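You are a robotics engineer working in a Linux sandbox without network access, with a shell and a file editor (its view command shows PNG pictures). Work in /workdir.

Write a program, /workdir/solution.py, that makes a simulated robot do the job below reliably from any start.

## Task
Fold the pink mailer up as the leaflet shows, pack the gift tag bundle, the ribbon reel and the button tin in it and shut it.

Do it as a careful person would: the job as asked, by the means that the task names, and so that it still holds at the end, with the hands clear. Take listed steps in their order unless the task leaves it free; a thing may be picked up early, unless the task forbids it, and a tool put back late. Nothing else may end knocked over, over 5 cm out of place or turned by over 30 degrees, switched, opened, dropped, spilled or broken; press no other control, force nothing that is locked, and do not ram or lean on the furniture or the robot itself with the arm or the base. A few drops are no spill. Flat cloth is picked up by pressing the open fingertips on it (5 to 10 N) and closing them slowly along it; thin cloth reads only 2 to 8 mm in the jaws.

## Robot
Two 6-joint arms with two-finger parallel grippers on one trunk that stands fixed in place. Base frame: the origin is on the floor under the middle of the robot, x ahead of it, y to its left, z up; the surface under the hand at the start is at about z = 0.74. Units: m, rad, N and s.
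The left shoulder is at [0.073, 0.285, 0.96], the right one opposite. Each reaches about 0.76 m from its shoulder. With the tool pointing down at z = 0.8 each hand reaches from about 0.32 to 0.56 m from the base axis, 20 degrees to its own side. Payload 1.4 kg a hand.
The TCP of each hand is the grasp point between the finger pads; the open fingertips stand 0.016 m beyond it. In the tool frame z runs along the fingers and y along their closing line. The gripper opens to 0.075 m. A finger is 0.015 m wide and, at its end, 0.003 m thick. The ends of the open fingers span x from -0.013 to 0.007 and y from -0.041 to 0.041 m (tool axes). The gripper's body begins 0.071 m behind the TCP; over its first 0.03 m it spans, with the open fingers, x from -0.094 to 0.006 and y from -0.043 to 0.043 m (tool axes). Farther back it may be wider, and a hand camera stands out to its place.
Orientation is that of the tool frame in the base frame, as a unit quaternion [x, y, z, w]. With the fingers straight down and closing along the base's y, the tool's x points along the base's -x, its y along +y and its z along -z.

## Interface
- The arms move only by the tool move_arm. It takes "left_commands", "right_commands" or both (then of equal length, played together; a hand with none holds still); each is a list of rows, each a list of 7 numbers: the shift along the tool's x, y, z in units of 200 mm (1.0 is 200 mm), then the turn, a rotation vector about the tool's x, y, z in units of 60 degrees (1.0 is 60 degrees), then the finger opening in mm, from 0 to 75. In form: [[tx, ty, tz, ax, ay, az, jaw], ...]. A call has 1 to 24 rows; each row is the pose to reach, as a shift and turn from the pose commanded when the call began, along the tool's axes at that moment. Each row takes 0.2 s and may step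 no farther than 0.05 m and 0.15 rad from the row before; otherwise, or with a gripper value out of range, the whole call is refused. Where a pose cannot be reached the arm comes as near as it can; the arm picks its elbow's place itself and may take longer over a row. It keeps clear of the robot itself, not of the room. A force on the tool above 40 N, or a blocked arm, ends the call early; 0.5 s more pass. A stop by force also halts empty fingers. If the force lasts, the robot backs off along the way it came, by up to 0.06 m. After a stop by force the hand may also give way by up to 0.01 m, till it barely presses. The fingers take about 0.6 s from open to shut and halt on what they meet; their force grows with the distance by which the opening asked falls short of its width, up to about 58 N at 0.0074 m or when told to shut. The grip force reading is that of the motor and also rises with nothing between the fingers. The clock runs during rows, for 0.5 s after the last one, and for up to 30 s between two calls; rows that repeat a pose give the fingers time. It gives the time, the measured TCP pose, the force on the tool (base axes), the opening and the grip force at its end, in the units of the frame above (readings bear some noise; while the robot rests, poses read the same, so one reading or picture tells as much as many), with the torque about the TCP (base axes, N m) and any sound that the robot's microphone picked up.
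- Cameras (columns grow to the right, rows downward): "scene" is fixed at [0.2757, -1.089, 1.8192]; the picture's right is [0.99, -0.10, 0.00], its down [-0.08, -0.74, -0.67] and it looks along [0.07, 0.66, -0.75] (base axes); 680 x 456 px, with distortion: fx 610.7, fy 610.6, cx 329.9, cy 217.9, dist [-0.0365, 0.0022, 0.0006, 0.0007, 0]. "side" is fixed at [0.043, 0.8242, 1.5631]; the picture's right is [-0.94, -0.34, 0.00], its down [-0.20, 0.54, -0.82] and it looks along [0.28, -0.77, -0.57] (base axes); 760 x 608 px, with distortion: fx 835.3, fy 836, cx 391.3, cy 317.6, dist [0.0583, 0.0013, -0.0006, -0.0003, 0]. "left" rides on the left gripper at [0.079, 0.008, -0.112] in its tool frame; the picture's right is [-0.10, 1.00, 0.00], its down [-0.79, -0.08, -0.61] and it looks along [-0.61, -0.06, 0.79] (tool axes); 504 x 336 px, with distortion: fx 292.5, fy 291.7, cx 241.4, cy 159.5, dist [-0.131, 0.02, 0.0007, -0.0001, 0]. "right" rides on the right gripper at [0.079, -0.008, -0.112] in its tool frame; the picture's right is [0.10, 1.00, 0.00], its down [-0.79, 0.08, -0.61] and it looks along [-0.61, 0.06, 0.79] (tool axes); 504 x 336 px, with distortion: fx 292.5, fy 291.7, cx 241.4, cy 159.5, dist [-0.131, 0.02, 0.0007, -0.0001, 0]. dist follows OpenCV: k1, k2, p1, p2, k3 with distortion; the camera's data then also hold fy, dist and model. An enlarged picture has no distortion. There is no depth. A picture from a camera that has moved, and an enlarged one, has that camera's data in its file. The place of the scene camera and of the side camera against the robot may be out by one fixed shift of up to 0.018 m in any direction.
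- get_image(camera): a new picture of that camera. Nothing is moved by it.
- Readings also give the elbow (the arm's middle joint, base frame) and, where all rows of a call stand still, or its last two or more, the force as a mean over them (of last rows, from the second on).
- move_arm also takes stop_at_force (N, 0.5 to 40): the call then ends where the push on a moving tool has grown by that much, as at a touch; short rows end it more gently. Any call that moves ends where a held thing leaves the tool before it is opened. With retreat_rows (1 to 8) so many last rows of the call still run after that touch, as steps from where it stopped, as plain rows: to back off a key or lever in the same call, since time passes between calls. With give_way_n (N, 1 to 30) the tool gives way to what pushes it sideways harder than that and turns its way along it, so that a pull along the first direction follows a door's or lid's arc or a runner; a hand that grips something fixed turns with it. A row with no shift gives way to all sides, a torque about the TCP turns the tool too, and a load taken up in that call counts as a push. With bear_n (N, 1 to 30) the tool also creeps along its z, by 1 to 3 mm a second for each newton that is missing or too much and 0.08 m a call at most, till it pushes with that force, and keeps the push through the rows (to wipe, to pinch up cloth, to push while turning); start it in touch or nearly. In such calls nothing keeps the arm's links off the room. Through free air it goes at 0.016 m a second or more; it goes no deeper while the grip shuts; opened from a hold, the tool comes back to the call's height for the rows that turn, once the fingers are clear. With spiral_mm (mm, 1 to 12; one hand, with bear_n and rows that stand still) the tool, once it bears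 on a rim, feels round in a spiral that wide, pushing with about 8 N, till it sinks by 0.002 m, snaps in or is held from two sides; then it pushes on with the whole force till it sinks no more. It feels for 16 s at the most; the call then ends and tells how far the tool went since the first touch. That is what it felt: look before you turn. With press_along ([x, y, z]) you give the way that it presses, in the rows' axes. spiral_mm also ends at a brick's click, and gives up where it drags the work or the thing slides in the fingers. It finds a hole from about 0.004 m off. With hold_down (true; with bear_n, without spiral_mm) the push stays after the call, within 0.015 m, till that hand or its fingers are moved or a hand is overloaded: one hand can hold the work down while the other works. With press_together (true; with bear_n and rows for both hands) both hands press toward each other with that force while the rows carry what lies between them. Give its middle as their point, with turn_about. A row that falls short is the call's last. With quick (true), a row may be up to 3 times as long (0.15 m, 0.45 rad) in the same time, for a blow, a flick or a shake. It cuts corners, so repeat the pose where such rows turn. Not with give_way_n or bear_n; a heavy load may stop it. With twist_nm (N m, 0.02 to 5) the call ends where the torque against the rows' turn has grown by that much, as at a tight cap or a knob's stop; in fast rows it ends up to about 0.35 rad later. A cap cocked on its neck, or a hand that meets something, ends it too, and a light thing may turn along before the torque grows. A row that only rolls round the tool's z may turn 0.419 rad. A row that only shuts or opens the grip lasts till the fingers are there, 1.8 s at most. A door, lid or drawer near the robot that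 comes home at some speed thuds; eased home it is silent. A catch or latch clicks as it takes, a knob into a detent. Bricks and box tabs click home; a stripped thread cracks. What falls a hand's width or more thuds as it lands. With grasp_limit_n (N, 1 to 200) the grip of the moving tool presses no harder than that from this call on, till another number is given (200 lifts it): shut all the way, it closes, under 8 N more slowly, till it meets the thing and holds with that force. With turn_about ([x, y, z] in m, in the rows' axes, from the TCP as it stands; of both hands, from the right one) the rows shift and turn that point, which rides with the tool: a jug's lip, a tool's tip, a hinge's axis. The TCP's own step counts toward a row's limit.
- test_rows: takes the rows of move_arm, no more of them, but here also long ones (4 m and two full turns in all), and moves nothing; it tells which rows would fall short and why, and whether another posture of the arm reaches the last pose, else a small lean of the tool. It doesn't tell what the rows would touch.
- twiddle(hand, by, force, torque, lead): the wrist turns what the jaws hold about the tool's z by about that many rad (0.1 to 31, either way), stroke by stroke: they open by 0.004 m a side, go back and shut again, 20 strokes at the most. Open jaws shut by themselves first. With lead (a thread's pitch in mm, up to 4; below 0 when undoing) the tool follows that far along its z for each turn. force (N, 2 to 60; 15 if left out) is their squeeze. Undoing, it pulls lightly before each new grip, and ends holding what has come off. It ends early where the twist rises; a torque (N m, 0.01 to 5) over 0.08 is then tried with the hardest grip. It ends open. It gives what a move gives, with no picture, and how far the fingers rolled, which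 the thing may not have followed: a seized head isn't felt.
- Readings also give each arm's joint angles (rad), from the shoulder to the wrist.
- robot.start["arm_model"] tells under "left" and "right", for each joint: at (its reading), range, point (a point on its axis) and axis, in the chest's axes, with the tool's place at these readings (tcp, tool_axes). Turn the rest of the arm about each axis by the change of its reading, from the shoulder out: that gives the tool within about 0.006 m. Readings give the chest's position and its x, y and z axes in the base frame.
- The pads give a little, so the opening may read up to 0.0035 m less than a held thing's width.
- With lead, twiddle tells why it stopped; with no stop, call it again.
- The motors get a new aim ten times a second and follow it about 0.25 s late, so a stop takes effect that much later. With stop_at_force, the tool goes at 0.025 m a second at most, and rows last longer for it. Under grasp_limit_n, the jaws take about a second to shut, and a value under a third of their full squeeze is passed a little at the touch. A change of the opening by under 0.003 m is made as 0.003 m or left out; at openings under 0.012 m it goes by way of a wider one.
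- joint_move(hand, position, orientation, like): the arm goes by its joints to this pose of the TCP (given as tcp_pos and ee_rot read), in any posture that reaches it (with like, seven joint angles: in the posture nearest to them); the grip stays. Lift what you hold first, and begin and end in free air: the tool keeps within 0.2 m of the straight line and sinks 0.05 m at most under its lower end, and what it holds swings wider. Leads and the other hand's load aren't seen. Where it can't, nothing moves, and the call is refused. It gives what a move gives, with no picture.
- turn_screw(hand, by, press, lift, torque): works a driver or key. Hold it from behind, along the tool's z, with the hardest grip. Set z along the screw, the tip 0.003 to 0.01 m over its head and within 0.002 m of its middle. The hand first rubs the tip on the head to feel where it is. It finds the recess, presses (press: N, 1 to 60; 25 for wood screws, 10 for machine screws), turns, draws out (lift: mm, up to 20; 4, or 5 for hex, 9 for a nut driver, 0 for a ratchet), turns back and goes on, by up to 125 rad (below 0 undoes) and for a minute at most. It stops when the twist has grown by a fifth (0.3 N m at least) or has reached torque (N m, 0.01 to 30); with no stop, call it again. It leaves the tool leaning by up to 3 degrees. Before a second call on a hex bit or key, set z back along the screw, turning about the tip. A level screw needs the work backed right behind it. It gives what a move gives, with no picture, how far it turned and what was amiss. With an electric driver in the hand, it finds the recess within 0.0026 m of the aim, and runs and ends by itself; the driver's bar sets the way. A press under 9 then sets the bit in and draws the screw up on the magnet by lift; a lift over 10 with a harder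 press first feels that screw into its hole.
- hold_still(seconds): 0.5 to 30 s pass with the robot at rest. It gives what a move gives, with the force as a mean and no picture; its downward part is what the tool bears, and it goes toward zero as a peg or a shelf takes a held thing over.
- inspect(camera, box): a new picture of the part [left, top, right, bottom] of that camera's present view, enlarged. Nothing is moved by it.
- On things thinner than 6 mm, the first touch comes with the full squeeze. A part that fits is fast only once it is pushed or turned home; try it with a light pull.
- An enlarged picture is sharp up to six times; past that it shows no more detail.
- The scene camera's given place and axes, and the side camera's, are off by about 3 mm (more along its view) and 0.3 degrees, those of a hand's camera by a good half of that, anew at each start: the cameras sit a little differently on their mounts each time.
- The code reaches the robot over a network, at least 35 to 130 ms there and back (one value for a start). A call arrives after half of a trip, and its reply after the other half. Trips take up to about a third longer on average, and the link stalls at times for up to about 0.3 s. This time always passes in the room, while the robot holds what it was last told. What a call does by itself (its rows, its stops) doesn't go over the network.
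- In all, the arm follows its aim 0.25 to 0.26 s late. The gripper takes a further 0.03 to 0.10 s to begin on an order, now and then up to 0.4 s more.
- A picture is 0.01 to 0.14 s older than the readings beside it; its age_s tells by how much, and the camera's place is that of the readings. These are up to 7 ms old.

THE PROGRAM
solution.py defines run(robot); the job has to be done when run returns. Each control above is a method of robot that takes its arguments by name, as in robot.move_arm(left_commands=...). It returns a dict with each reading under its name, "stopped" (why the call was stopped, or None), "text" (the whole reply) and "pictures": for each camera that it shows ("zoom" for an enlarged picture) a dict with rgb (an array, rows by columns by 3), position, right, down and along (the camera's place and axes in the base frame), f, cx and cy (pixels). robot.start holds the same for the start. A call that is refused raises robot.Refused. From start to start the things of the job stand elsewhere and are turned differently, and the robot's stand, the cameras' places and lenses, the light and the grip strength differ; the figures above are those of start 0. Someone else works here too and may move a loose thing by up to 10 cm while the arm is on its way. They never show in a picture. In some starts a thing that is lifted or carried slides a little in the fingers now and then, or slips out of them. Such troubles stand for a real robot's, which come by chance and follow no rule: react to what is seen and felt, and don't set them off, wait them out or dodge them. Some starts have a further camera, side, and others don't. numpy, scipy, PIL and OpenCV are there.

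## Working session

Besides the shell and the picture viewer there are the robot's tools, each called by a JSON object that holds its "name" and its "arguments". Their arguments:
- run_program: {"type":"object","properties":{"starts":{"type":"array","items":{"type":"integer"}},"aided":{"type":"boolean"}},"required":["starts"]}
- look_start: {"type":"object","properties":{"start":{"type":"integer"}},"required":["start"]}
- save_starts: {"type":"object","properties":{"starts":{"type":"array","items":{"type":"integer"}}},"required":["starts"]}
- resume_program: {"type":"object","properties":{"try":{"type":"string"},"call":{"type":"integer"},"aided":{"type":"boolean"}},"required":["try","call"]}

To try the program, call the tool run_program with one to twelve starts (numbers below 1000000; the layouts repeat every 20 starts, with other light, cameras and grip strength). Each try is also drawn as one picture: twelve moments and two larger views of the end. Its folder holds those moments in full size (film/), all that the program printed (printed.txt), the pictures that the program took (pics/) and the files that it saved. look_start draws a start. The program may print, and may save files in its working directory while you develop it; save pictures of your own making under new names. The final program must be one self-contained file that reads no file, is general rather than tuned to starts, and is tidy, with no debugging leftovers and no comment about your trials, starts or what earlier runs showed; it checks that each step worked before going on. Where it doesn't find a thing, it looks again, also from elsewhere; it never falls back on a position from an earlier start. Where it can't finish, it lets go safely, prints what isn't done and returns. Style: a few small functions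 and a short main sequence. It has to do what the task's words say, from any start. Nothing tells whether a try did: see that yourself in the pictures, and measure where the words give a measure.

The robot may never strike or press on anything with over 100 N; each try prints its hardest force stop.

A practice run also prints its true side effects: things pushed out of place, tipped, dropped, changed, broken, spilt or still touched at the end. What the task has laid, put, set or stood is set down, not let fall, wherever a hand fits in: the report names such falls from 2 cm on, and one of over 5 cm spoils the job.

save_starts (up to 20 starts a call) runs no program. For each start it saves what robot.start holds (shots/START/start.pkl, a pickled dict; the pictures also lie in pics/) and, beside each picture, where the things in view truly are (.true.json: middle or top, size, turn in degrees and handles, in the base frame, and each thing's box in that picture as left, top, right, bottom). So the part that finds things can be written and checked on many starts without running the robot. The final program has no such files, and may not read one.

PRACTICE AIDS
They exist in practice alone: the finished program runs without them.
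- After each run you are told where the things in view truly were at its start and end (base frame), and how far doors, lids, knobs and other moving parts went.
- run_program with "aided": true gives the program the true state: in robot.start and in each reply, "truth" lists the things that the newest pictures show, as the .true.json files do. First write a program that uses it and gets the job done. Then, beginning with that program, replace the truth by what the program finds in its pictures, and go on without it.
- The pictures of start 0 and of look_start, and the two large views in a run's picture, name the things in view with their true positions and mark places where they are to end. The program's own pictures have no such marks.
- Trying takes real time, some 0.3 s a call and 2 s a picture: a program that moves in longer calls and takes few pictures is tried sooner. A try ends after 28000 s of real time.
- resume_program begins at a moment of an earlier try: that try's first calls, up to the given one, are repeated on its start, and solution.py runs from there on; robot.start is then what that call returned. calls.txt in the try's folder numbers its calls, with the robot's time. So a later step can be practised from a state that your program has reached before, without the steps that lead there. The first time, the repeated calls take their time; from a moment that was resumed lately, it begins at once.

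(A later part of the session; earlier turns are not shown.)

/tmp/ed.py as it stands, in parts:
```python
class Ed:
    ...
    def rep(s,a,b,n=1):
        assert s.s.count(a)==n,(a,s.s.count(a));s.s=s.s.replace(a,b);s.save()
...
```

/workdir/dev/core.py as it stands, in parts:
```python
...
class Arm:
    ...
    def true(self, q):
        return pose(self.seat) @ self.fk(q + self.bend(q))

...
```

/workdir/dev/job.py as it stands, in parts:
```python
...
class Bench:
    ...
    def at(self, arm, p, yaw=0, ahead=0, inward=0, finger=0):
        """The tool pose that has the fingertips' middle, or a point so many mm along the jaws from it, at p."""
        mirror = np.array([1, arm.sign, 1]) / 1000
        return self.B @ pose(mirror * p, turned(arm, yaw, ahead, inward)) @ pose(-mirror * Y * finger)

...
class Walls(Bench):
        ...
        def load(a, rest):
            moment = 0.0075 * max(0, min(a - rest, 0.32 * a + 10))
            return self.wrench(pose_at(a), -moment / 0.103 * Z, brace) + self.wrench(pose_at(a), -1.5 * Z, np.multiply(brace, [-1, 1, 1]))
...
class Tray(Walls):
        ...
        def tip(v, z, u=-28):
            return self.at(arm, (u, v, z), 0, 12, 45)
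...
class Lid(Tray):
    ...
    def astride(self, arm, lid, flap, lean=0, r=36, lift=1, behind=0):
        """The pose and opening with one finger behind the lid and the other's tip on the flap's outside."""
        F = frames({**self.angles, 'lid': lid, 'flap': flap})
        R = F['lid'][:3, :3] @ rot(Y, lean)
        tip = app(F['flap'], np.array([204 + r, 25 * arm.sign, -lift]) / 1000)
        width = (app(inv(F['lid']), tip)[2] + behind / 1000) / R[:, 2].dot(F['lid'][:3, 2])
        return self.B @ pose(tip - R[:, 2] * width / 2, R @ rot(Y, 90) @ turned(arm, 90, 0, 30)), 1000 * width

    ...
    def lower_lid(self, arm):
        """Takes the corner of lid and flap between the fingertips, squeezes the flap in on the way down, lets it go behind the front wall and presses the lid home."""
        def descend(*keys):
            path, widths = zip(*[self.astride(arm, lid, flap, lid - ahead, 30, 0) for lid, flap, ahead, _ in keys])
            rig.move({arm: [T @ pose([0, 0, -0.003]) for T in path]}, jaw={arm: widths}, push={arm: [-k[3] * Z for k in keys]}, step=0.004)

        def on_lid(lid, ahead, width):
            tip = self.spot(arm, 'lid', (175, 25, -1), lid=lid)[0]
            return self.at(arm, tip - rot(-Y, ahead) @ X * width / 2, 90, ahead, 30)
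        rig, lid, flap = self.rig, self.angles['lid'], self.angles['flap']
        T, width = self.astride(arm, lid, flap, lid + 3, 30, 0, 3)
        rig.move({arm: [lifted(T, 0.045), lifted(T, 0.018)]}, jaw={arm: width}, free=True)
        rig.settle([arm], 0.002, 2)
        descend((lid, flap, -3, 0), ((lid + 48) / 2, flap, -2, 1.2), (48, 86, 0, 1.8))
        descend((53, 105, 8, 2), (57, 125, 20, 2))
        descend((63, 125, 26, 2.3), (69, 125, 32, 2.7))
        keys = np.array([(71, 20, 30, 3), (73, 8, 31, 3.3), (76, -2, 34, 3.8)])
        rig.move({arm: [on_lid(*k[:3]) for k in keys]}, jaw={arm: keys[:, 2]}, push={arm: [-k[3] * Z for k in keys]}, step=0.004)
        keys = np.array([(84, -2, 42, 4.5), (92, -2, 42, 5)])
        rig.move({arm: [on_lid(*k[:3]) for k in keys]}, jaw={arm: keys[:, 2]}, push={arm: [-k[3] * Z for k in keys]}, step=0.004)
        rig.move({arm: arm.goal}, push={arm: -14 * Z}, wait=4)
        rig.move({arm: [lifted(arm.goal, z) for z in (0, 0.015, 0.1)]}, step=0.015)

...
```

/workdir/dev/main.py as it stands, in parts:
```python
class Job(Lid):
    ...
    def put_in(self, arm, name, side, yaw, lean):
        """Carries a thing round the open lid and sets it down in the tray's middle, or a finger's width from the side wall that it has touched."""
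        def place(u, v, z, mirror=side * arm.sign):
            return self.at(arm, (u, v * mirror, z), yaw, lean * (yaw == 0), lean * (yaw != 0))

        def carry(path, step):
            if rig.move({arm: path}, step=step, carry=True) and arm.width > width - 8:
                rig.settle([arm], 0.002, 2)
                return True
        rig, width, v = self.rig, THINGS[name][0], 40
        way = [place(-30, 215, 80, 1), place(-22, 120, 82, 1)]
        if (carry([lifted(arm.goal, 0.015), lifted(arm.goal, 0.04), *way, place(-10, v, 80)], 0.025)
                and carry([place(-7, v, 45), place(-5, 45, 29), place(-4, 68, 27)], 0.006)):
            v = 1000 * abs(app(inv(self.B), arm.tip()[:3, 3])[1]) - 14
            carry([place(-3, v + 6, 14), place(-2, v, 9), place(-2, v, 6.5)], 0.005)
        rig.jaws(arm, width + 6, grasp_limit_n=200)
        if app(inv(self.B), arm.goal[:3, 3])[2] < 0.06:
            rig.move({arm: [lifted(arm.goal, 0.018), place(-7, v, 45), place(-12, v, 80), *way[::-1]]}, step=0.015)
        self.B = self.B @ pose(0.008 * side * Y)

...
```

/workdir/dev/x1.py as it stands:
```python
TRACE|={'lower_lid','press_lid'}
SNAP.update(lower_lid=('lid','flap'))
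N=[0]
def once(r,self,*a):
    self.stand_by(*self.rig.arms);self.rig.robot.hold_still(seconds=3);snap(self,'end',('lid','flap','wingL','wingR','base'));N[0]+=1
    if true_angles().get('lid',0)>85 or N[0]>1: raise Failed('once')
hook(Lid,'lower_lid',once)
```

{"name": "resume_program", "arguments": {"try": "079_start105", "call": 540, "aided": true}}

```text
start 105: the program ran to its end; ended at 844 s after 78 calls; force stops 0; side effects: none; picture: runs/082_start105/film.png
truly, at the start (base frame, m): pink mailer middle [0.342, -0.164, 0.741], turned -57.0 degrees; gift tag bundle middle [0.496, 0.129, 0.748], turned -170.0 degrees; pink mailer inside top [0.345, -0.162, 0.743], turned -57.0 degrees; ribbon reel middle [0.337, -0.568, 0.748], turned -93.0 degrees; button tin middle [0.55, -0.471, 0.748], turned -31.0 degrees; pink mailer left inner wall middle [0.244, -0.014, 0.741], turned to -0.0 degrees (shut 90.0, open 0.0); pink mailer left wall top middle [0.26, -0.039, 0.741], turned to -0.0 degrees (shut 90.0, open 0.0); pink mailer left outer wall middle [0.276, -0.064, 0.741], turned to -0.0 degrees (shut 90.0, open 0.0); pink mailer left back ear middle [0.344, -0.028, 0.741], turned to 0.0 degrees (shut 90.0, open 0.0); pink mailer left front ear middle [0.216, -0.112, 0.741], turned to -0.0 degrees (shut 90.0, open 0.0); pink mailer left lid wing middle [0.416, 0.005, 0.741], turned to 0.0 degrees (shut 90.0, open 0.0); pink mailer back wall middle [0.407, -0.121, 0.741], turned to -0.0 degrees (shut 90.0, open 0.0); pink mailer right front ear middle [0.339, -0.3, 0.741], turned to -0.0 degrees (shut 90.0, open 0.0); pink mailer front wall middle [0.277, -0.207, 0.741], turned to 0.0 degrees (shut 90.0, open 0.0); pink mailer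 lid middle [0.471, -0.08, 0.741], turned to -0.0 degrees (shut 90.0, open 0.0); pink mailer right outer wall middle [0.407, -0.265, 0.741], turned to -0.0 degrees (shut 90.0, open 0.0)
truly, at the end (base frame, m): pink mailer middle [0.437, -0.003, 0.741], turned -86.0 degrees; pink mailer right wall top middle [0.443, -0.093, 0.794], turned to 91.7 degrees (shut 90.0, open 0.0); pink mailer left wall top middle [0.43, 0.087, 0.795], turned to 81.2 degrees (shut 90.0, open 0.0); pink mailer right outer wall middle [0.444, -0.096, 0.768], turned to 89.5 degrees (shut 90.0, open 0.0); pink mailer right front ear middle [0.414, -0.095, 0.767], turned to 89.4 degrees (shut 90.0, open 0.0); pink mailer left outer wall middle [0.43, 0.09, 0.768], turned to 89.5 degrees (shut 90.0, open 0.0); pink mailer right inner wall middle [0.443, -0.089, 0.769], turned to 87.5 degrees (shut 90.0, open 0.0); pink mailer left inner wall middle [0.431, 0.083, 0.77], turned to 97.9 degrees (shut 90.0, open 0.0); pink mailer right lid wing middle [0.443, -0.082, 0.774], turned to 97.8 degrees (shut 90.0, open 0.0); pink mailer left lid wing middle [0.432, 0.077, 0.774], turned to 95.8 degrees (shut 90.0, open 0.0); pink mailer left back ear middle [0.459, 0.089, 0.766], turned to 89.5 degrees (shut 90.0, open 0.0); pink mailer lid middle [0.437, -0.003, 0.793], turned to 91.1 degrees (shut 90.0, open 0.0); pink mailer tuck flap middle [0.388, -0.006, 0.767], turned to 88.4 degrees (shut 90.0, open 0.0); pink mailer front wall middle [0.385, -0.007, 0.768], turned to 89.3 degrees (shut 90.0, open 0.0); pink mailer back wall middle [0.488, 0.001, 0.768], turned to 91.2 degrees (shut 90.0, open 0.0); mailer leaflet middle [0.696, -0.145, 0.873], turned -92.0 degrees
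truly, parts that move: pink mailer left inner wall turns from 90 (shut) to 0 (open) degrees: -0 at the start, -0 to 97.9 on the way, 97.9 at the end; pink mailer left wall top turns from 90 (shut) to 0 (open) degrees: -0 at the start, -0 to 81.3 on the way, 81.2 at the end; pink mailer left outer wall turns from 90 (shut) to 0 (open) degrees: -0 at the start, -0 to 89.5 on the way, 89.5 at the end; pink mailer left back ear turns from 90 (shut) to 0 (open) degrees: 0 at the start, 0 to 89.5 on the way, 89.5 at the end; pink mailer left front ear turns from 90 (shut) to 0 (open) degrees: -0 at the start, -0 to -0 on the way, -0 at the end; pink mailer left lid wing turns from 90 (shut) to 0 (open) degrees: 0 at the start, 0 to 98 on the way, 95.8 at the end; pink mailer back wall turns from 90 (shut) to 0 (open) degrees: -0 at the start, -0 to 91.4 on the way, 91.2 at the end; pink mailer right front ear turns from 90 (shut) to 0 (open) degrees: -0 at the start, -0 to 89.4 on the way, 89.4 at the end
done
```

```bash
cd /workdir/runs; cut -c1-150 082_start105/log.txt
```

```text
 540 RESUMED /workdir/runs/079_start105/ck6_540.json 0.0473
 544 pinched shut/start_flap R (59 -39 173) e(2 1 -3) F(6 2 -0) w2.1
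 566 look start_lid/look (434.1 -5.4 3.9) moved(-2.6 -3.9 3.5) err(0.5 0.5 0.1) lid=32/31 flap=83/84 tL=90/81 iL=90/98
 566 CK ck6_566 lower_lid t=800
 567 ~lower_lid:1349 R (-7 -25 143) e(0 -0 -1) F(1 0 2) w41.4
 569 snap lower_lid lid=31 flap=84 (-0.5 -0.5 -0.1)
 570 ~lower_lid:1351 R (-20 -27 104) e(1 -0 -1) F(8 2 2) w45.1
 572 snap lower_lid lid=49 flap=91 (-0.5 -0.5 -0.1)
 573 ~lower_lid:1352 R (-29 -27 82) e(-12 -1 -5) F(5 2 0) w32.9
 575 snap lower_lid lid=66 flap=104 (5.6 0.1 0.9)
 576 ~lower_lid:1353 R (-27 -27 70) e(-5 -0 -3) F(2 0 4) w32.9
 578 snap lower_lid lid=76 flap=102 (7.6 0.9 0.9)
 579 ~lower_lid:1355 R (-28 -27 73) e(5 -2 -3) F(-6 -2 2) w35.2
 581 snap lower_lid lid=79 flap=99 (7.6 0.9 -0.1)
 582 ~lower_lid:1357 R (-30 -24 70) e(9 1 14) F(1 -3 16) w42.1
 584 snap lower_lid lid=80 flap=98 (7.6 0.9 -0.1)
 585 ~lower_lid:1358 R (-32 -26 66) e(7 -1 10) F(-1 -3 24) w42.1
 587 snap lower_lid lid=81 flap=97 (7.6 0.9 -0.1)
 588 ~lower_lid:1359 R (-38 -29 155) e(1 -4 -1) F(-0 -1 -5) w42.3
 590 snap lower_lid lid=69 flap=103 (6.6 -0.0 -0.1)
 594 snap end lid=69 flap=103 wL=98 wR=98 base=0 (6.6 -0.0 -0.1)
 607 look close/look (440.4 -4.5 4.2) moved(6.4 0.5 0.2) err(-0.2 0.5 0.3) lid=69/69 flap=102/103 tL=90/81 iL=90/98
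 608 ~press_lid:1364 R (-37 1 110) e(-5 1 -0) F(0 1 3) w0.0
 609 ~press_lid:1365 R (-38 -0 55) e(-6 -0 -1) F(1 -0 11) w0.0
 610 ~press_lid:1366 R (-39 -2 54) e(-7 -2 -2) F(-5 -1 20) w0.0
 611 ~press_lid:1367 R (-31 2 131) e(1 2 1) F(0 1 -3) w0.0
 616 look close/look (441.4 -5.2 4.2) err(-0.3 -0.2 0.3) lid=88/91 flap=83/88 tL=90/81 iL=90/98
 616 CK ck7_616 end t=842
 618 done t=842 real=222 tR=92 tL=81 oR=90 feR=89 oL=90 iR=88 iL=98 wR=98 wL=96 beL=90 lid=91 flap=88 front=89 back=91 base=0
```

```bash
cd /workdir/dev; grep covered ../runs/079_start{105,102,112,119,117,107}/log.txt | awk '{print $1,$5,$6,$7,$8,$9,$10,$11,$12,$13}' | grep tin; cat pics.py; ls ../runs/082_start105/pics | tr '\n' ' ' | cut -c1-900; python3 - <<'E'
import json,glob
for f in sorted(glob.glob('/workdir/shots/1/pics/*scene*.true.json'))[:1]:
    for t in json.load(open(f)):
        if any(k in t['name'] for k in('tag','flap','lid','reel')): print({k:v for k,v in t.items() if k not in('box',)})
E
```

```text
../runs/079_start105/log.txt: tag(-6 -1 11) reel(311 -482 8) tin(411 -271 8)
../runs/079_start105/log.txt: tag(-5 -0 11) reel(-5 51 11) tin(416 -271 8)
../runs/079_start105/log.txt: tag(-5 -0 11) reel(-5 51 11) tin(-4 -44 11)
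../runs/079_start102/log.txt: tag(3 -0 11) reel(219 -217 8) tin(163 -314 8)
../runs/079_start102/log.txt: tag(6 -1 11) reel(-4 50 11) tin(181 -312 8)
../runs/079_start102/log.txt: tag(6 -2 11) reel(-4 51 11) tin(-5 -44 11)
../runs/079_start112/log.txt: tag(-3 1 11) reel(330 -102 8) tin(198 -262 8)
../runs/079_start112/log.txt: tag(-3 1 11) reel(-5 48 11) tin(199 -272 8)
../runs/079_start112/log.txt: tag(-3 5 11) reel(-5 49 11) tin(-2 -37 11)
../runs/079_start119/log.txt: tag(-9 -1 11) reel(142 -352 8) tin(282 -195 8)
../runs/079_start119/log.txt: tag(-8 -1 11) reel(-4 47 11) tin(284 -206 8)
../runs/079_start119/log.txt: tag(-7 -1 11) reel(-4 48 11) tin(-4 -43 11)
../runs/079_start117/log.txt: tag(-10 -2 11) reel(184 -240 8) tin(396 -95 8)
../runs/079_start117/log.txt: tag(-11 -2 11) reel(-6 48 11) tin(396 -103 8)
../runs/079_start117/log.txt: tag(-11 0 11) reel(-5 50 11) tin(-2 -42 11)
../runs/079_start107/log.txt: tag(-5 -0 11) reel(210 -376 8) tin(371 -369 8)
../runs/079_start107/log.txt: tag(-5 -0 11) reel(-5 53 11) tin(372 -373 8)
../runs/079_start107/log.txt: tag(-5 -0 11) reel(-5 54 11) tin(-5 -44 11)
# python3 pics.py out.png height run:call,call ... : the pictures taken at those calls, one row per argument
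import sys,cv2,glob,numpy as np
H=int(sys.argv[2]);rows=[]
for a in sys.argv[3:]:
    run,calls=a.split(':');d='/workdir/runs/%s/'%run
    n=[int(l.split()[0]) for l in open(d+'calls.txt') if l.split()[-1] in('inspect','get_image') and l[0].isdigit()]
    fs=sorted(f for f in glob.glob(d+'pics/*.png'));fs=fs[len(fs)-len(n):]
    ims=[cv2.imread(fs[n.index(int(c))]) for c in calls.split(',')]
    r=np.hstack([cv2.resize(i,(i.shape[1]*H//i.shape[0],H),interpolation=cv2.INTER_AREA) for i in ims]).copy();cv2.putText(r,a,(3,14),0,.5,(0,255,255),1);rows.append(r)
W=max(r.shape[1] for r in rows)
cv2.imwrite(sys.argv[1],np.vstack([np.pad(r,((0,0),(0,W-r.shape[1]),(0,0))) for r in rows]))
592_right.json 592_right.png 616_zoom.json 616_zoom.png 617_zoom.json 617_zoom.png 618_left.json 618_left.png 619_right.json 619_right.png 621_zoom.json 621_zoom.png 622_zoom.json 622_zoom.png 624_zoom.json 624_zoom.png 625_zoom.json 625_zoom.png 627_zoom.json 627_zoom.png 628_zoom.json 628_zoom.png 630_zoom.json 630_zoom.png 631_zoom.json 631_zoom.png 633_zoom.json 633_zoom.png 634_zoom.json 634_zoom.png 636_zoom.json 636_zoom.png 637_zoom.json 637_zoom.png 639_zoom.json 639_zoom.png 640_zoom.json 640_zoom.png 642_zoom.json 642_zoom.png 643_zoom.json 643_zoom.png 646_zoom.json 646_zoom.png 647_zoom.json 647_zoom.png 649_zoom.json 649_zoom.png 650_zoom.json 650_zoom.png 651_left.json 651_left.png 652_right.json 652_right.png 653_scene.json 653_scene.png 654_side.json 654_side.png 655_left.json 655_left.png 656_right.json 656_right.png 657_zoom.json 657_zoom.png 658_zoom.json 658_zoom.pngTraceback (most recent call last):
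  File "<stdin>", line 4, in <module>
  File "<stdin>", line 4, in <genexpr>
TypeError: string indices must be integers, not 'str'
```

```bash
cd /workdir/runs/082_start105/pics; python3 - <<'E'
import cv2,numpy as np
H=420
rows=[]
for r in(('627','628'),('636','637'),):
    ims=[cv2.imread(n+'_zoom.png') for n in r];rows.append(np.hstack([cv2.resize(i,(i.shape[1]*H//i.shape[0],H),interpolation=cv2.INTER_AREA) for i in ims]))
W=max(r.shape[1] for r in rows)
cv2.imwrite('/tmp/a.png',np.vstack([np.pad(r,((0,0),(0,W-r.shape[1]),(0,0))) for r in rows]))
E
python3 - <<'E'
import json,glob
f=sorted(glob.glob('/workdir/shots/1/pics/*scene*.true.json'))[0]
d=json.load(open(f))
for t in (d if isinstance(d,list) else next(v for v in d.values() if isinstance(v,list))):
    if any(k in t['name'] for k in('tag','flap','lid','reel')): print({k:v for k,v in t.items() if k not in('box',)})
E
```

```text
{'name': 'gift tag bundle', 'centre': [0.417, 0.226, 0.748], 'size': [0.067, 0.037, 0.016], 'yaw': -166.0, 'tilt': 0, 'foot_top_z': [0.74, 0.756]}
{'name': 'ribbon reel', 'centre': [0.456, -0.34, 0.748], 'size': [0.05, 0.05, 0.016], 'yaw': -132.0, 'tilt': 0, 'foot_top_z': [0.74, 0.756]}
{'name': 'pink mailer right lid wing', 'centre': [0.534, -0.169, 0.741], 'handles': [[0.541, -0.188, 0.741]], 'moves': 'turns', 'axis': [-0.98, 0.22, 0.0], 'pivot': [0.536, -0.15, 0.741], 'now': 0.0, 'shut_open': [90.0, 0.0]}
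```

View /tmp/a.png

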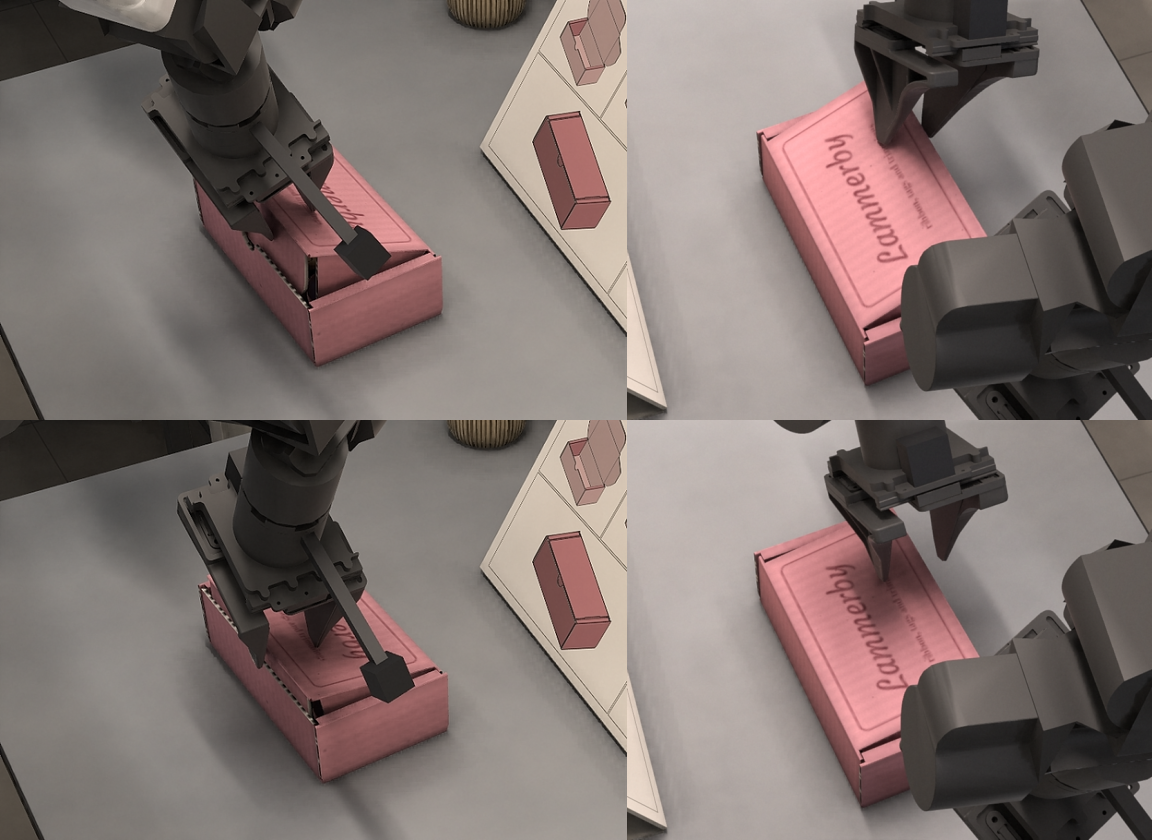

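```bash
cd /workdir/dev
cat > e1.py <<'E'
from ed import Ed
j=Ed('job.py')
j.rep("lid - ahead, 30, 0) for lid","lid - ahead, 35, 0) for lid")
j.rep("self.astride(arm, lid, flap, lid + 3, 30, 0, 3)","self.astride(arm, lid, flap, lid + 3, 35, 0, 3)")
j.rep("""        descend((lid, flap, -3, 0), ((lid + 48) / 2, flap, -2, 1.2), (48, 86, 0, 1.8))
        descend((53, 105, 8, 2), (57, 125, 20, 2))
        descend((63, 125, 26, 2.3), (69, 125, 32, 2.7))
""","""        descend((lid, flap, -3, 0), (lid + 3, 92, -3, 1.8))
        descend((lid + 5, 105, -1, 2.8), (lid + 6, 118, 4, 2.8), (lid + 7, 130, 10, 2))
        descend((50, 130, 22, 1.8), (56, 130, 27, 2))
        descend((62, 130, 31, 2.2), (68, 130, 35, 2.5))
""")
j.rep("keys = np.array([(71, 20, 30, 3), (73, 8, 31, 3.3), (76, -2, 34, 3.8)])","keys = np.array([(70, 22, 31, 2.8), (72, 10, 32, 3), (76, -2, 36, 3.5)])")
j.rep("(175, 25, -1), lid=lid)[0]\n            return self.at(arm, tip","(174, 25, -1), lid=lid)[0]\n            return self.at(arm, tip")
m=Ed('main.py')
m.rep("arm.tip()[:3, 3])[1]) - 14","arm.tip()[:3, 3])[1]) - 16 - 4 * side * -arm.sign")
E
python3 e1.py; grep -n "16 - 4" main.py; cat ed.py; ./mk.sh x1.py; python3 dry.py 0.77 | tail -3
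```

```text
149:            v = 1000 * abs(app(inv(self.B), arm.tip()[:3, 3])[1]) - 16 - 4 * side * -arm.sign
class Ed:
    def __init__(s,f): s.p='/workdir/dev/'+f;s.s=open(s.p).read()
    def rep(s,a,b,n=1):
        assert s.s.count(a)==n,(a,s.s.count(a));s.s=s.s.replace(a,b);s.save()
    def span(s,a,b,new):
        i=s.s.index(a);j=s.s.index(b,i) if b else len(s.s);s.s=s.s[:i]+new+s.s[j:];s.save()
    def save(s): open(s.p,'w').write(s.s)
fold_flap                  jump=7(L) arms=13(j5/finger) joint=8(RJ4)
lower_lid                  box=11(Rfinger:lid [ -8. -25. 146.])
rows 2445.0 -> 489.0 s
```

{"name": "resume_program", "arguments": {"try": "079_start105", "call": 540, "aided": true}}

```text
start 105: the program ran to its end; ended at 858 s after 99 calls; force stops 0; side effects: none; picture: runs/083_start105/film.png
truly, at the start (base frame, m): pink mailer middle [0.342, -0.164, 0.741], turned -57.0 degrees; gift tag bundle middle [0.496, 0.129, 0.748], turned -170.0 degrees; pink mailer inside top [0.345, -0.162, 0.743], turned -57.0 degrees; ribbon reel middle [0.337, -0.568, 0.748], turned -93.0 degrees; button tin middle [0.55, -0.471, 0.748], turned -31.0 degrees; pink mailer left inner wall middle [0.244, -0.014, 0.741], turned to -0.0 degrees (shut 90.0, open 0.0); pink mailer left wall top middle [0.26, -0.039, 0.741], turned to -0.0 degrees (shut 90.0, open 0.0); pink mailer left outer wall middle [0.276, -0.064, 0.741], turned to -0.0 degrees (shut 90.0, open 0.0); pink mailer left back ear middle [0.344, -0.028, 0.741], turned to 0.0 degrees (shut 90.0, open 0.0); pink mailer left front ear middle [0.216, -0.112, 0.741], turned to -0.0 degrees (shut 90.0, open 0.0); pink mailer left lid wing middle [0.416, 0.005, 0.741], turned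 to 0.0 degrees (shut 90.0, open 0.0); pink mailer back wall middle [0.407, -0.121, 0.741], turned to -0.0 degrees (shut 90.0, open 0.0); pink mailer right front ear middle [0.339, -0.3, 0.741], turned to -0.0 degrees (shut 90.0, open 0.0); pink mailer front wall middle [0.277, -0.207, 0.741], turned to 0.0 degrees (shut 90.0, open 0.0); pink mailer lid middle [0.471, -0.08, 0.741], turned to -0.0 degrees (shut 90.0, open 0.0); pink mailer right outer wall middle [0.407, -0.265, 0.741], turned to -0.0 degrees (shut 90.0, open 0.0)
truly, at the end (base frame, m): pink mailer middle [0.431, -0.007, 0.741], turned -92.0 degrees; gift tag bundle middle [0.425, -0.007, 0.751], turned 178.0 degrees; ribbon reel middle [0.426, 0.046, 0.751], turned -6.0 degrees; button tin middle [0.424, -0.054, 0.751], turned 57.0 degrees; pink mailer right wall top middle [0.429, -0.097, 0.794], turned to 91.4 degrees (shut 90.0, open 0.0); pink mailer right lid wing middle [0.43, -0.086, 0.813], turned to 97.8 degrees (shut 90.0, open 0.0); pink mailer left lid wing middle [0.434, 0.073, 0.813], turned to 97.4 degrees (shut 90.0, open 0.0); pink mailer left wall top middle [0.434, 0.084, 0.795], turned to 81.3 degrees (shut 90.0, open 0.0); pink mailer right outer wall middle [0.429, -0.1, 0.768], turned to 89.5 degrees (shut 90.0, open 0.0); pink mailer left outer wall middle [0.434, 0.087, 0.768], turned to 89.5 degrees (shut 90.0, open 0.0); pink mailer right inner wall middle [0.429, -0.093, 0.769], turned to 87.9 degrees (shut 90.0, open 0.0); pink mailer left inner wall middle [0.434, 0.08, 0.77], turned to 97.8 degrees (shut 90.0, open 0.0); pink mailer left back ear middle [0.463, 0.083, 0.766], turned to 89.4 degrees (shut 90.0, open 0.0); pink mailer tuck flap middle [0.391, -0.006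, 0.843], turned to 86.3 degrees (shut 90.0, open 0.0); pink mailer lid middle [0.445, -0.007, 0.827], turned to 48.6 degrees (shut 90.0, open 0.0); pink mailer front wall middle [0.38, -0.005, 0.768], turned to 89.7 degrees (shut 90.0, open 0.0)
truly, parts that move: pink mailer left inner wall turns from 90 (shut) to 0 (open) degrees: -0 at the start, -0 to 97.9 on the way, 97.8 at the end; pink mailer left wall top turns from 90 (shut) to 0 (open) degrees: -0 at the start, -0 to 81.3 on the way, 81.3 at the end; pink mailer left outer wall turns from 90 (shut) to 0 (open) degrees: -0 at the start, -0 to 89.5 on the way, 89.5 at the end; pink mailer left back ear turns from 90 (shut) to 0 (open) degrees: 0 at the start, 0 to 89.5 on the way, 89.4 at the end; pink mailer left front ear turns from 90 (shut) to 0 (open) degrees: -0 at the start, -0 to -0 on the way, -0 at the end; pink mailer left lid wing turns from 90 (shut) to 0 (open) degrees: 0 at the start, 0 to 97.5 on the way, 97.4 at the end; pink mailer back wall turns from 90 (shut) to 0 (open) degrees: -0 at the start, -0 to 91.4 on the way, 90.3 at the end; pink mailer right front ear turns from 90 (shut) to 0 (open) degrees: -0 at the start, -0 to -0 on the way, -0 at the end
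FAILED once @ shut/close/once
```

```bash
cd /workdir/runs; cut -c1-150 083_start105/log.txt
```

```text
 540 RESUMED /workdir/runs/079_start105/ck6_540.json 0.0473
 544 pinched shut/start_flap R (59 -41 173) e(2 -1 -3) F(7 1 -0) w2.1
 566 look start_lid/look (432.8 -6.6 3.2) moved(-4.1 -6.1 2.8) err(0.1 0.3 0.4) lid=33/32 flap=86/86 tL=90/81 iL=90/98
 566 CK ck6_566 lower_lid t=799
 567 ~lower_lid:1349 R (-9 -26 138) e(-1 -1 -2) F(-0 0 1) w48.8
 569 snap lower_lid lid=32 flap=86 (-0.1 -0.3 -0.4)
 570 ~lower_lid:1350 R (-6 -22 140) e(3 3 -0) F(0 0 -4) w48.8
 571 ~lower_lid:1350 R (-10 -26 137) e(-2 -1 -3) F(9 3 -1) w48.8
 572 ~lower_lid:1351 R (-11 -26 120) e(-0 1 3) F(0 1 4) w45.8
 574 snap lower_lid lid=36 flap=88 (-0.1 -0.3 -0.4)
 575 ~lower_lid:1352 R (-12 -27 99) e(-9 -0 -5) F(7 2 1) w34.7
 577 snap lower_lid lid=52 flap=111 (8.0 1.2 0.6)
 578 ~lower_lid:1353 R (-15 -26 85) e(-1 0 -1) F(6 1 0) w33.6
 580 snap lower_lid lid=62 flap=118 (8.0 1.2 0.6)
 581 ~lower_lid:1354 R (-21 -26 70) e(-3 0 -2) F(-0 -1 6) w33.8
 583 snap lower_lid lid=73 flap=115 (8.0 1.2 0.6)
 584 ~lower_lid:1356 R (-23 -26 74) e(10 -1 -1) F(-6 -1 2) w34.5
 586 snap lower_lid lid=78 flap=100 (2.9 0.5 -1.4)
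 587 ~lower_lid:1358 R (-32 -25 70) e(6 -0 13) F(0 -2 17) w41.4
 589 snap lower_lid lid=80 flap=98 (1.9 -0.5 -2.4)
 590 ~lower_lid:1359 R (-33 -27 67) e(6 -2 11) F(-3 -3 25) w41.4
 592 snap lower_lid lid=81 flap=98 (1.9 -0.5 -2.4)
 593 ~lower_lid:1360 R (-37 -27 156) e(1 -2 -0) F(1 -0 -4) w41.6
 595 snap lower_lid lid=47 flap=86 (-5.1 -0.1 -4.4)
 599 snap end lid=47 flap=86 wL=97 wR=98 base=0 (-5.1 -0.1 -4.4)
 604 look close/look (428.2 -6.2 -1.2) moved(-4.5 0.6 -4.4) err(0.6 0.7 -0.0) lid=47/47 flap=87/86 tL=90/81 iL=90/98
 604 CK ck6_604 lower_lid t=828
 605 ~lower_lid:1349 R (-22 -26 113) e(-4 -1 -2) F(1 -1 2) w59.6
 607 snap lower_lid lid=47 flap=86 (-0.6 -0.7 0.0)
 608 ~lower_lid:1350 R (-15 -26 114) e(3 -1 -1) F(-7 -3 -0) w59.6
 609 ~lower_lid:1350 R (-17 -25 115) e(1 0 -0) F(-5 -1 -1) w59.6
 610 ~lower_lid:1351 R (-16 -24 94) e(2 2 2) F(-0 1 5) w60.7
 612 snap lower_lid lid=51 flap=90 (0.4 -0.7 0.0)
 613 ~lower_lid:1352 R (-16 -26 79) e(-7 0 -4) F(6 4 2) w40.9
 615 snap lower_lid lid=67 flap=119 (2.5 -2.7 0.0)
 616 ~lower_lid:1353 R (-23 -29 77) e(-7 -2 -8) F(4 2 -0) w33.6
 618 snap lower_lid lid=70 flap=109 (6.5 -3.6 1.0)
 619 ~lower_lid:1354 R (-23 -27 69) e(-3 -1 -1) F(1 0 6) w33.4
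 621 snap lower_lid lid=75 flap=105 (11.5 -1.5 1.0)
 622 ~lower_lid:1356 R (-26 -27 73) e(7 -2 -1) F(-6 -2 2) w34.5
 624 snap lower_lid lid=79 flap=98 (10.5 -1.5 0.0)
 625 ~lower_lid:1358 R (-32 -25 71) e(8 -0 15) F(0 -3 19) w42.6
 627 snap lower_lid lid=80 flap=98 (9.5 -1.6 0.0)
 628 ~lower_lid:1359 R (-34 -28 66) e(5 -3 11) F(-1 -3 27) w42.6
 630 snap lower_lid lid=81 flap=97 (9.5 -1.6 0.0)
 631 ~lower_lid:1360 R (-36 -26 154) e(3 -1 -1) F(1 -1 -4) w43.0
 633 snap lower_lid lid=49 flap=86 (7.5 -2.6 -1.0)
 637 snap end lid=49 flap=86 wL=97 wR=98 base=0 (7.5 -2.6 -1.0)
 639 FAILED once @ shut/close/once t=858 real=253 tR=91 wR=98 wL=97 tL=81 oR=90 oL=90 iR=88 iL=98 beL=89 flap=86 lid=49 front=90 base=0
```

```bash
cd /workdir/dev; ls; wc -l core.py box.py vis.py items.py cal.py job.py main.py dbg.py x1.py
```

```text
box.py
cal.py
core.py
dbg.py
dry.py
dryall.sh
e1.py
ed.py
geo.py
items.py
job.py
last.py
lay.py
lib0.py
lk.py
lkl.py
main.py
mk.sh
mont.py
off.py
old
pics.py
plot.py
pr.sh
vis.py
vis0.py
x1.py
x2.py
x3.py
x4.py
  323 core.py
   31 box.py
  206 vis.py
   89 items.py
  134 cal.py
  604 job.py
  217 main.py
  146 dbg.py
    7 x1.py
 1757 total
```

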